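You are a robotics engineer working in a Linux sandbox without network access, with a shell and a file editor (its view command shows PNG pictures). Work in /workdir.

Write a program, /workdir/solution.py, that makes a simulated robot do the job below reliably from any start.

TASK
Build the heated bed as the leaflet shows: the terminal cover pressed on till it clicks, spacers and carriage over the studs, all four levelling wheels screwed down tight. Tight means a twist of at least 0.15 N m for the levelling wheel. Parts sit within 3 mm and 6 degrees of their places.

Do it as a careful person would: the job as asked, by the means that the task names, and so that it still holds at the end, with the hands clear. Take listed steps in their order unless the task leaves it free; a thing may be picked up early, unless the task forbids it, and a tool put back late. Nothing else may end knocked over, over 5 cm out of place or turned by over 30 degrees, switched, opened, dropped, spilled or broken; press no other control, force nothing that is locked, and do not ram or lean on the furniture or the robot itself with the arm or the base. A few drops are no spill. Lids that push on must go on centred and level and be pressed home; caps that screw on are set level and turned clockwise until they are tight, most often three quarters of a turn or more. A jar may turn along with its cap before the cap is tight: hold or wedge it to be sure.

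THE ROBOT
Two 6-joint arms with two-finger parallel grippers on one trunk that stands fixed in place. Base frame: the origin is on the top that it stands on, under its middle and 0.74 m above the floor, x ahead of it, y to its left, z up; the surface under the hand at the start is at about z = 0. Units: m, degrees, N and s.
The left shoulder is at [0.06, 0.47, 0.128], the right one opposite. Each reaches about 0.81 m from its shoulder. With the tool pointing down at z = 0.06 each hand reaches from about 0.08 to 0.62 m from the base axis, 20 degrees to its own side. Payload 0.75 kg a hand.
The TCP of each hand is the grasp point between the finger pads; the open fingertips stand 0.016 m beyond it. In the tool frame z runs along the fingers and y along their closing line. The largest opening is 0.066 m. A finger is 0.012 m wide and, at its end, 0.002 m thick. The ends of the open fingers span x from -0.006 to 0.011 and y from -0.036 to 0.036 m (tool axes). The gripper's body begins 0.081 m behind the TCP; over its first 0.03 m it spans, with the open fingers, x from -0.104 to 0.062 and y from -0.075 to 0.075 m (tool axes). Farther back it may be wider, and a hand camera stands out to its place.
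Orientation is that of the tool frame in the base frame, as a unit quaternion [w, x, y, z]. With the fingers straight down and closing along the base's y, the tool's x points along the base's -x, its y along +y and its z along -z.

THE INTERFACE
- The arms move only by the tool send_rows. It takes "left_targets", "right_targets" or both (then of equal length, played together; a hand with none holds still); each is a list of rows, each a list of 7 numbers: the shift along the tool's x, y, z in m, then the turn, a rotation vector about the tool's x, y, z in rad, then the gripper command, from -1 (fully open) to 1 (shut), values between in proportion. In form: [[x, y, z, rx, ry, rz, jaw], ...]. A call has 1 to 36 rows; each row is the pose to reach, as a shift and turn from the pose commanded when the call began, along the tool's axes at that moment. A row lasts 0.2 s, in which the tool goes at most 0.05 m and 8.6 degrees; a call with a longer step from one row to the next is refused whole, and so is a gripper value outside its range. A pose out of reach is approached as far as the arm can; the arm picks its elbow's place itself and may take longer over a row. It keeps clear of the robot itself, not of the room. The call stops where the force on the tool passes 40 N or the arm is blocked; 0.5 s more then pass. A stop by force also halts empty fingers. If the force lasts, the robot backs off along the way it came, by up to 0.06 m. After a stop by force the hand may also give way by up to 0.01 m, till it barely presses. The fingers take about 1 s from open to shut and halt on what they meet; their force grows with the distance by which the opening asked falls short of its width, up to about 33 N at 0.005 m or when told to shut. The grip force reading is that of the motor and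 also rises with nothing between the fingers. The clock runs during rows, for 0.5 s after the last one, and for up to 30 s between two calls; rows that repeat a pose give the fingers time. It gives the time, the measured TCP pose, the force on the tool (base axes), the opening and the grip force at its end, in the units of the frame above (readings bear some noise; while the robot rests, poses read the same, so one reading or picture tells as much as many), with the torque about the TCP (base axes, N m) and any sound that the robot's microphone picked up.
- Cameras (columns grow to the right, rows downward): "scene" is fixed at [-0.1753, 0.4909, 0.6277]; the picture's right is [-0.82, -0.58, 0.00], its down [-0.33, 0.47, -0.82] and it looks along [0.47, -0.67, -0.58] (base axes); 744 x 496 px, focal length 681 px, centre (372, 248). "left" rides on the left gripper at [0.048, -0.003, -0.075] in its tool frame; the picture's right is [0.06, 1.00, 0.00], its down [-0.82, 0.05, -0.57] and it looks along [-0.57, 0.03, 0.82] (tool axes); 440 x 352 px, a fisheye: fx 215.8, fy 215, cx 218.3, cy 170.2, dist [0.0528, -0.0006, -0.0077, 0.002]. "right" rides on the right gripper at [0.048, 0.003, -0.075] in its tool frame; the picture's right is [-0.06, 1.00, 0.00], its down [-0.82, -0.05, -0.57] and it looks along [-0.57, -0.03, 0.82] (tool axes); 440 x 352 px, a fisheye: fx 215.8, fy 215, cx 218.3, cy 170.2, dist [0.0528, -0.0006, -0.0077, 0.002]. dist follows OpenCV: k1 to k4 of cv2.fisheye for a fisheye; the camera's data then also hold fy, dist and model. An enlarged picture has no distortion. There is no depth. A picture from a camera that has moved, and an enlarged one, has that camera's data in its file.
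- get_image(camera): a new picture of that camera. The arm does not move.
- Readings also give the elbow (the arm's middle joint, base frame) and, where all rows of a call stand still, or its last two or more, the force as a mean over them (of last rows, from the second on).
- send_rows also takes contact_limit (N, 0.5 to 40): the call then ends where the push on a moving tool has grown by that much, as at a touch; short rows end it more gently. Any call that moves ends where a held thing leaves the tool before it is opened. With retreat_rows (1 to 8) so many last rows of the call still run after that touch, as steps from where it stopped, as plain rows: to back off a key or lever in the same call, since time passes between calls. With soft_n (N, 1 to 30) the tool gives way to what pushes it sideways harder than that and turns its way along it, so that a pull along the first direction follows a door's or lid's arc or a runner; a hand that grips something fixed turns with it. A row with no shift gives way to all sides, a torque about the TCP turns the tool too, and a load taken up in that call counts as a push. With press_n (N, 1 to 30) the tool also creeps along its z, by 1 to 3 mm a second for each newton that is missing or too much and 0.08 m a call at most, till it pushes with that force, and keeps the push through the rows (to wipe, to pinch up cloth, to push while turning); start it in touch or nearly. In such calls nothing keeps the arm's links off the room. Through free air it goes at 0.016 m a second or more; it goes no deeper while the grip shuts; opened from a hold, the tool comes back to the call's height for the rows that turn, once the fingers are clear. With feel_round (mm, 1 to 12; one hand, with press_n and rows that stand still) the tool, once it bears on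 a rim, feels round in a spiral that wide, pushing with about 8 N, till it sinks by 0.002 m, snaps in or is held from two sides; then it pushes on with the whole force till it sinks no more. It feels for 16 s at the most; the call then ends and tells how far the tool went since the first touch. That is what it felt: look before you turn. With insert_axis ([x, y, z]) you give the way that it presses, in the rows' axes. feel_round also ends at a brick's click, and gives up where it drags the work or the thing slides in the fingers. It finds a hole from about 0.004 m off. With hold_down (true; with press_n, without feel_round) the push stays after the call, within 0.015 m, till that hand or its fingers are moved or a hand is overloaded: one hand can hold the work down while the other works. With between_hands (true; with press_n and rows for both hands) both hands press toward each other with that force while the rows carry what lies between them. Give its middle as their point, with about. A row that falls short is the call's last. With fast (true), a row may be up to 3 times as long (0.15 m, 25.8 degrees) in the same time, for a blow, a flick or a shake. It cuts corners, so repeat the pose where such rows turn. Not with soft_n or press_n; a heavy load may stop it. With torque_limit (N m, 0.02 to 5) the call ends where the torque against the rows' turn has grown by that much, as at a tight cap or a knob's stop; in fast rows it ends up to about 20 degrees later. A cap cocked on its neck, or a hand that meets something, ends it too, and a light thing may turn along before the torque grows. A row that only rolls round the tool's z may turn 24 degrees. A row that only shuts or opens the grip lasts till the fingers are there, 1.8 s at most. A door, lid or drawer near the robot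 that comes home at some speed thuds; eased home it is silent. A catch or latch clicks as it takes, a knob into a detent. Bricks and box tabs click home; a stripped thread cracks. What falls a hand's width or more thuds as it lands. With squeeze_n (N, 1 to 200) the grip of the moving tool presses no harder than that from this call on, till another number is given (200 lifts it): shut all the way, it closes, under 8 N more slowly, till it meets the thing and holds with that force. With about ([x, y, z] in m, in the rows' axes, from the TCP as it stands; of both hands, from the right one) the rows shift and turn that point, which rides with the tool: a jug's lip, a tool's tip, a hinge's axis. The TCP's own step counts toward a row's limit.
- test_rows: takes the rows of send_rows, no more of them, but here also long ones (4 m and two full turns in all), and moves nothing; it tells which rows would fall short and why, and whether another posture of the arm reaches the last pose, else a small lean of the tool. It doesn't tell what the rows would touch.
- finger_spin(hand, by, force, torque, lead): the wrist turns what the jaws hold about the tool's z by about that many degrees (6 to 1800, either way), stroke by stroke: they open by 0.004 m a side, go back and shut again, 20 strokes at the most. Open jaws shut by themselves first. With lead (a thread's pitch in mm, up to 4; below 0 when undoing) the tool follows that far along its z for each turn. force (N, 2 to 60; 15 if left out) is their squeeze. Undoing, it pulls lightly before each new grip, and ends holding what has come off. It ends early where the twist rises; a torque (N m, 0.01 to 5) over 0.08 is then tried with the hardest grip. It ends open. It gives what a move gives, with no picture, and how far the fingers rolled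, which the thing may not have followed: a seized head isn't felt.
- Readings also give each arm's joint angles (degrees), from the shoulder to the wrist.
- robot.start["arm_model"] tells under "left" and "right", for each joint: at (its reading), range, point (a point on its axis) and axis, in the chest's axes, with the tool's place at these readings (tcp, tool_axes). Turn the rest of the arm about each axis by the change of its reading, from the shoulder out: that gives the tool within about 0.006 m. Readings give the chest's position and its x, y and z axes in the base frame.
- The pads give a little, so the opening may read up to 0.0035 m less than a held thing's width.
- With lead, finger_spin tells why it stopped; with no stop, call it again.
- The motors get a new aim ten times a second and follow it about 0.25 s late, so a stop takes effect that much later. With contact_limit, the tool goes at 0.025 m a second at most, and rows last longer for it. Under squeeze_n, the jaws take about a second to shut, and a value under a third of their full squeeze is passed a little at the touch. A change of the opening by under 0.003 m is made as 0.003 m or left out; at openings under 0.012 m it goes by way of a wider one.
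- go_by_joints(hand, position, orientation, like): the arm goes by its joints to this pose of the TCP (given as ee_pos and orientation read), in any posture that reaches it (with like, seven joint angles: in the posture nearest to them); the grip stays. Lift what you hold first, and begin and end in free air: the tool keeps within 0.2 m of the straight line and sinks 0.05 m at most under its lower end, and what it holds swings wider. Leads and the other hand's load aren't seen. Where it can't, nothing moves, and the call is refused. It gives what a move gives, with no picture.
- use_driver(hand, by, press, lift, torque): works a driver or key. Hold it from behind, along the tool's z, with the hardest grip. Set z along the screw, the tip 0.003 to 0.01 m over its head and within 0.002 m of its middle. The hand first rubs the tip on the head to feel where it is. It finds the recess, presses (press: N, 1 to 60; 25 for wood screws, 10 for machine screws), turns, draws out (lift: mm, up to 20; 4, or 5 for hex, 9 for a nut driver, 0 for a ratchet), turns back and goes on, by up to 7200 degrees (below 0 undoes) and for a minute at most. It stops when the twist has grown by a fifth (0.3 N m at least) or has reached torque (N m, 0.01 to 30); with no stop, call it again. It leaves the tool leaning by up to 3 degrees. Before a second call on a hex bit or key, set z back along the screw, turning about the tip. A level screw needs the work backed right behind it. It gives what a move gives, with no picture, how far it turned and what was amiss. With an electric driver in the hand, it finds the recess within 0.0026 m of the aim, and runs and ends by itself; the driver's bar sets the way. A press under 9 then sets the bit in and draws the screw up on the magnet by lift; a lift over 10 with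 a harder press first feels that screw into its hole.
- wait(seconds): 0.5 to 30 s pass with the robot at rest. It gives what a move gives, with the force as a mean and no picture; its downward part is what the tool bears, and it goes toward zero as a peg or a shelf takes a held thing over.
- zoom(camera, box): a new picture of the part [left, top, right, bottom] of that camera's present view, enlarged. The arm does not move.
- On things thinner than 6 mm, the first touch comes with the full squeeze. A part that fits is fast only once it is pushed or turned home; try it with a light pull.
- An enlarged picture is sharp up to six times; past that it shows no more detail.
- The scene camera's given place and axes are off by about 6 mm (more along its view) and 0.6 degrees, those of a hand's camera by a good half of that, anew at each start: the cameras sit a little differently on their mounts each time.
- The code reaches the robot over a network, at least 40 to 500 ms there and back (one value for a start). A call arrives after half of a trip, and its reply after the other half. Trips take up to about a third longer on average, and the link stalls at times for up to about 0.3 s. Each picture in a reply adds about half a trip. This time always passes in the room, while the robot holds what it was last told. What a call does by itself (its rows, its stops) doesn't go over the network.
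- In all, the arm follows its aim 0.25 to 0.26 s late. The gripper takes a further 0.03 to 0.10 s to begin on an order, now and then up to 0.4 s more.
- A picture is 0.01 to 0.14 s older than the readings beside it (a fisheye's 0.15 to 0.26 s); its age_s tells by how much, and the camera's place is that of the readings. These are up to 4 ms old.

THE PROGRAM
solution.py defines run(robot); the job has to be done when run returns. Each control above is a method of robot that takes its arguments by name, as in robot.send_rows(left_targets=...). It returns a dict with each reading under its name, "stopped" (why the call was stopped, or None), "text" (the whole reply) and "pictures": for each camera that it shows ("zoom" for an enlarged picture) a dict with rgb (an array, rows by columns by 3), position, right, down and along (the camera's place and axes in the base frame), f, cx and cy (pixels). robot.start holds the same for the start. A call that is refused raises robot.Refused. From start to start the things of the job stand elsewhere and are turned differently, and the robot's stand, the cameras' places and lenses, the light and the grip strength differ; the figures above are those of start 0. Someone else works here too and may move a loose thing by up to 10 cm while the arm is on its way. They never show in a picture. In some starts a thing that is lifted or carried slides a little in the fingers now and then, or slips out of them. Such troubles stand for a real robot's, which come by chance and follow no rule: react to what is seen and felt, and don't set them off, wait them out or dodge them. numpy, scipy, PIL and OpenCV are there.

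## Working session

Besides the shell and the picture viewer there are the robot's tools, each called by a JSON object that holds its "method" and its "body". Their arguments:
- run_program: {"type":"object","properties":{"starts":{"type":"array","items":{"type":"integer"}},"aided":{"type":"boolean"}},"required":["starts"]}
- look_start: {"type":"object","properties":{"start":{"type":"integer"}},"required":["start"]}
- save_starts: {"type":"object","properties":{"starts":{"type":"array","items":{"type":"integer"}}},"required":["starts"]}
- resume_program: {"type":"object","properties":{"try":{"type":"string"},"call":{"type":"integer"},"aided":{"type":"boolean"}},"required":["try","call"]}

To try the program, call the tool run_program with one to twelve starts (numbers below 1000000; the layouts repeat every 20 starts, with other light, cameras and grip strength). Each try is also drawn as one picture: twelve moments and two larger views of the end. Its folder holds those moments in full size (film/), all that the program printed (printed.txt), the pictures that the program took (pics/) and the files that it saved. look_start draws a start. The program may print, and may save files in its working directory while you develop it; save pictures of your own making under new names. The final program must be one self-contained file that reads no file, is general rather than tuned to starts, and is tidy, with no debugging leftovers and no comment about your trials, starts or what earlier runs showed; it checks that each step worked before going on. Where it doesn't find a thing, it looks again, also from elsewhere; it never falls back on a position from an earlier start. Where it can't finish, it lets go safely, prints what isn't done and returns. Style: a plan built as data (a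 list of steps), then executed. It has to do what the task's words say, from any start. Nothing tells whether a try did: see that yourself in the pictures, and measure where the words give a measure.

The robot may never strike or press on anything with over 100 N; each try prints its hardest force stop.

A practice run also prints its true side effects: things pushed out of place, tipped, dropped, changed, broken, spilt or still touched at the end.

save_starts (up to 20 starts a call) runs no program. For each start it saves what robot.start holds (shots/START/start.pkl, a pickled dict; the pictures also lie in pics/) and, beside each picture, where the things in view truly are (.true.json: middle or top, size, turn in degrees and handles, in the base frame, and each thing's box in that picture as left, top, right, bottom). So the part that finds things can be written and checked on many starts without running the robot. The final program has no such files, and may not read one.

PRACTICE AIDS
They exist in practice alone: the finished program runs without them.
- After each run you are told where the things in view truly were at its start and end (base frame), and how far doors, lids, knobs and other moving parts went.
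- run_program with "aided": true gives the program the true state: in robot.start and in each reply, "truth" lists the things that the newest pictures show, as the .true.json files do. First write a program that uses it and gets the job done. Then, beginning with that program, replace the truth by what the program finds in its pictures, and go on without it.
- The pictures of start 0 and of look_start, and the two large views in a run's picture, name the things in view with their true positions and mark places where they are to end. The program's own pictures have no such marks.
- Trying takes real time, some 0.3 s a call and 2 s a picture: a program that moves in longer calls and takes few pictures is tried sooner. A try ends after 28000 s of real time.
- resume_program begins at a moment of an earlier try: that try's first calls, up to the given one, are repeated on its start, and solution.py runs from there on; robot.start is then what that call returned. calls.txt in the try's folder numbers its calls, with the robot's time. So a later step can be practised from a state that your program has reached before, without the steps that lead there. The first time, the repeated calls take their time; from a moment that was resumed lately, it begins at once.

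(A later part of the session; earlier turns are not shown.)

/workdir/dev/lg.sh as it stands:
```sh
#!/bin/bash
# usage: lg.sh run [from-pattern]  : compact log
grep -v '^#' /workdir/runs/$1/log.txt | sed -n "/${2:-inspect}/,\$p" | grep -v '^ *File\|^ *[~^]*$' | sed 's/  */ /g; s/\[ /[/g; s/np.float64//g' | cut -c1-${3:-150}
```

```bash
cd /workdir; dev/lg.sh 016_start3 . 190
```

```text
 fit#225 wheel n=1 score=0.85 [0.3 -0. 13.4] d [0.7 0.2 -1.5 -0.6 -0.1 0.1] tilt 179.3
 = see_held [0.3 -0.02 13.36] axis [-0.01 -0.01 -1. ] gap 34.8
down q6 80.8 aim 80.7 [391.7 -108. 56.7] F [-0.5, 1.8, 7.4] T -0.02 gap 34.8 None 
roll q6 159.3 aim 160.0 [392. -107.8 56.5] F [2.5, 2.4, 7.1] T 0.06 gap 34.8 None 
 truth [([0.352, -0.061, 0.04], -90.0, 0), ([0.392, -0.109, 0.043], 98.0, 0)]
open q6 159.6 aim 160.0 [391.7 -107.3 55.8] F [-0.1, -0.1, 0.2] T 0.01 gap 44.7 None 
back q6 -159.7 aim -160.0 [391.7 -108.4 55.9] F [-3.3, -1.6, -0.2] T -0.07 gap 44.7 None 
shut q6 -160.0 aim -160.0 [391.5 -108.4 56. ] F [-2.6, -1.9, 0.0] T -0.06 gap 34.8 None 
roll 240 q6 -1.1 aim -0.0 [391.9 -108. 55.8] F [2.9, 3.2, -0.1] T 0.11 gap 34.8 None 
roll 400 q6 159.1 aim 160.0 [391.4 -108.4 55.5] F [-2.8, -3.7, -0.1] T 0.07 gap 34.8 None 
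 truth [([0.352, -0.061, 0.04], -90.0, 0), ([0.391, -0.109, 0.043], 138.0, 0)]
open q6 159.4 aim 160.0 [392.7 -107.8 55.4] F [2.7, 3.0, 0.0] T 0.07 gap 43.8 None 
back q6 -159.5 aim -160.0 [392.7 -108.7 55.6] F [0.7, 0.8, -0.8] T -0.05 gap 43.8 None 
shut q6 -160.2 aim -160.0 [391.6 -108.5 55.8] F [-2.5, -3.5, 0.1] T -0.07 gap 34.5 None 
roll 440 q6 -120.7 aim -120.0 [391.8 -108.4 55.7] F [1.1, 1.6, -0.4] T 0.14 gap 34.5 None 
roll 560 q6 -0.9 aim 0.0 [391.7 -108.6 55.7] F [-3.4, -3.8, 0.5] T 0.16 gap 34.5 None 
roll 640 q6 79.0 aim 80.0 [391.9 -108.3 55.5] F [2.4, 2.2, -0.6] T 0.15 gap 34.5 None 
roll 720 q6 159.6 aim 160.0 [391.7 -108.5 55.3] F [-0.9, -0.3, 0.6] T 0.08 gap 34.5 None 
 truth [([0.352, -0.062, 0.04], -90.0, 0), ([0.392, -0.109, 0.042], 178.0, 0)]
open q6 159.8 aim 160.0 [392.5 -106.9 55.1] F [3.1, 4.6, -0.2] T -0.06 gap 44.4 None 
back q6 -159.4 aim -160.0 [392.4 -108. 55.6] F [1.7, 2.0, 0.7] T -0.03 gap 44.4 None 
shut q6 -159.9 aim -160.0 [392.4 -108.2 55.6] F [0.7, 1.2, 0.2] T -0.03 gap 34.5 None 
roll 840 q6 -40.9 aim -40.0 [392. -109. 55.4] F [2.2, 2.0, 0.9] T 0.13 gap 34.5 None 
roll 880 q6 -0.9 aim 0.0 [391.4 -108.6 55.2] F [1.7, 2.0, 1.0] T 0.07 gap 34.5 None 
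roll 1040 q6 159.2 aim 160.0 [391.8 -107.4 54.9] F [-0.8, 0.8, 0.2] T 0.06 gap 34.5 None 
 truth [([0.352, -0.061, 0.04], -90.0, 0), ([0.391, -0.109, 0.041], -141.0, 0)]
open q6 159.5 aim 160.0 [392.1 -107.9 54.9] F [0.0, -0.3, -0.6] T 0.04 gap 44.4 None 
back q6 -159.5 aim -160.0 [392.3 -107.9 55.1] F [2.0, 2.6, 0.2] T -0.03 gap 44.4 None 
shut q6 -159.9 aim -160.0 [392.1 -108.2 55.1] F [0.8, -0.4, -0.2] T -0.05 gap 34.5 None 
roll 1120 q6 -80.9 aim -80.0 [392.2 -108.5 55.1] F [1.9, 1.9, -0.2] T 0.15 gap 34.5 None 
roll 1200 q6 -1.1 aim 0.0 [391.4 -108.8 54.9] F [2.3, 2.9, -0.8] T 0.11 gap 34.5 None 
roll 1360 q6 159.4 aim 160.0 [391.3 -107.7 54.8] F [-1.2, 1.3, 0.3] T 0.12 gap 34.5 None 
 truth [([0.351, -0.061, 0.041], -90.0, 0), ([0.391, -0.109, 0.041], -101.0, 0)]
open q6 159.7 aim 160.0 [391.3 -108.4 54.9] F [-0.9, -1.0, -0.7] T 0.05 gap 44.7 None 
back q6 -159.4 aim -160.0 [391.8 -108.7 55.2] F [-1.6, -0.4, -1.0] T -0.09 gap 44.7 None 
shut q6 -160.2 aim -160.0 [392.6 -108. 55.2] F [-0.2, 1.1, 0.3] T 0.0 gap 34.8 None 
roll 1400 q6 -121.0 aim -120.0 [392.6 -109.1 55.4] F [-3.8, -3.6, 0.6] T 0.15 gap 34.8 None 
roll 1440 q6 -81.0 aim -80.0 [392.5 -109.1 55.3] F [-0.9, -1.1, -0.7] T 0.24 gap 34.8 None 
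roll 1480 q6 -41.3 aim -40.0 [391.8 -109.4 55.3] F [0.0, -0.2, 0.8] T 0.45 gap 34.5 None 
roll 1520 q6 -1.2 aim 0.0 [384.8 -115.2 55.2] F [-6.6, -8.2, 9.3] T 0.56 gap 28.7 None 
roll 1560 q6 39.3 aim 40.0 [376.1 -107.7 55.4] F [-11.6, -6.2, 6.7] T 0.13 gap 14.5 None 
roll 1600 q6 64.8 aim 64.8 [373.7 -98.9 55.6] F [-0.3, -1.1, 0.1] T -0.06 gap 0.0 stopped in row 4 (right hand): the held thing left the tool; the commanded pose is now the measured one 
 truth [([0.355, -0.057, 0.04], -90.0, 0), ([0.394, -0.105, 0.04], 142.0, 0)]
more q6 66.1 aim 66.8 [373.7 -98.8 55.6] F [0.0, 0.8, -0.5] T 0.06 gap 0.0 None 
more q6 68.1 aim 68.8 [373.7 -98.7 55.6] F [0.6, 0.6, 0.6] T 0.04 gap 0.0 None 
more q6 70.4 aim 70.8 [373.7 -98.7 55.6] F [-0.5, 0.4, -0.2] T 0.08 gap 0.0 None 
more q6 72.2 aim 72.8 [373.7 -98.5 55.6] F [1.2, -0.6, 0.7] T 0.02 gap 0.0 None 
more q6 74.2 aim 74.8 [373.7 -98.5 55.6] F [0.3, 0.9, -0.3] T 0.06 gap 0.0 None 
more q6 76.2 aim 76.8 [373.6 -98.4 55.6] F [1.0, 0.6, 0.0] T 0.06 gap 0.0 None 
more q6 77.8 aim 78.8 [373.4 -98. 55.6] F [2.0, 2.3, 0.0] T 0.08 gap 0.0 None 
more q6 80.1 aim 80.8 [373.2 -98.9 55.6] F [-1.2, -1.5, 0.5] T 0.07 gap 0.0 None 
 truth [([0.355, -0.057, 0.04], -90.0, 0), ([0.394, -0.105, 0.04], 142.0, 0)]
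```

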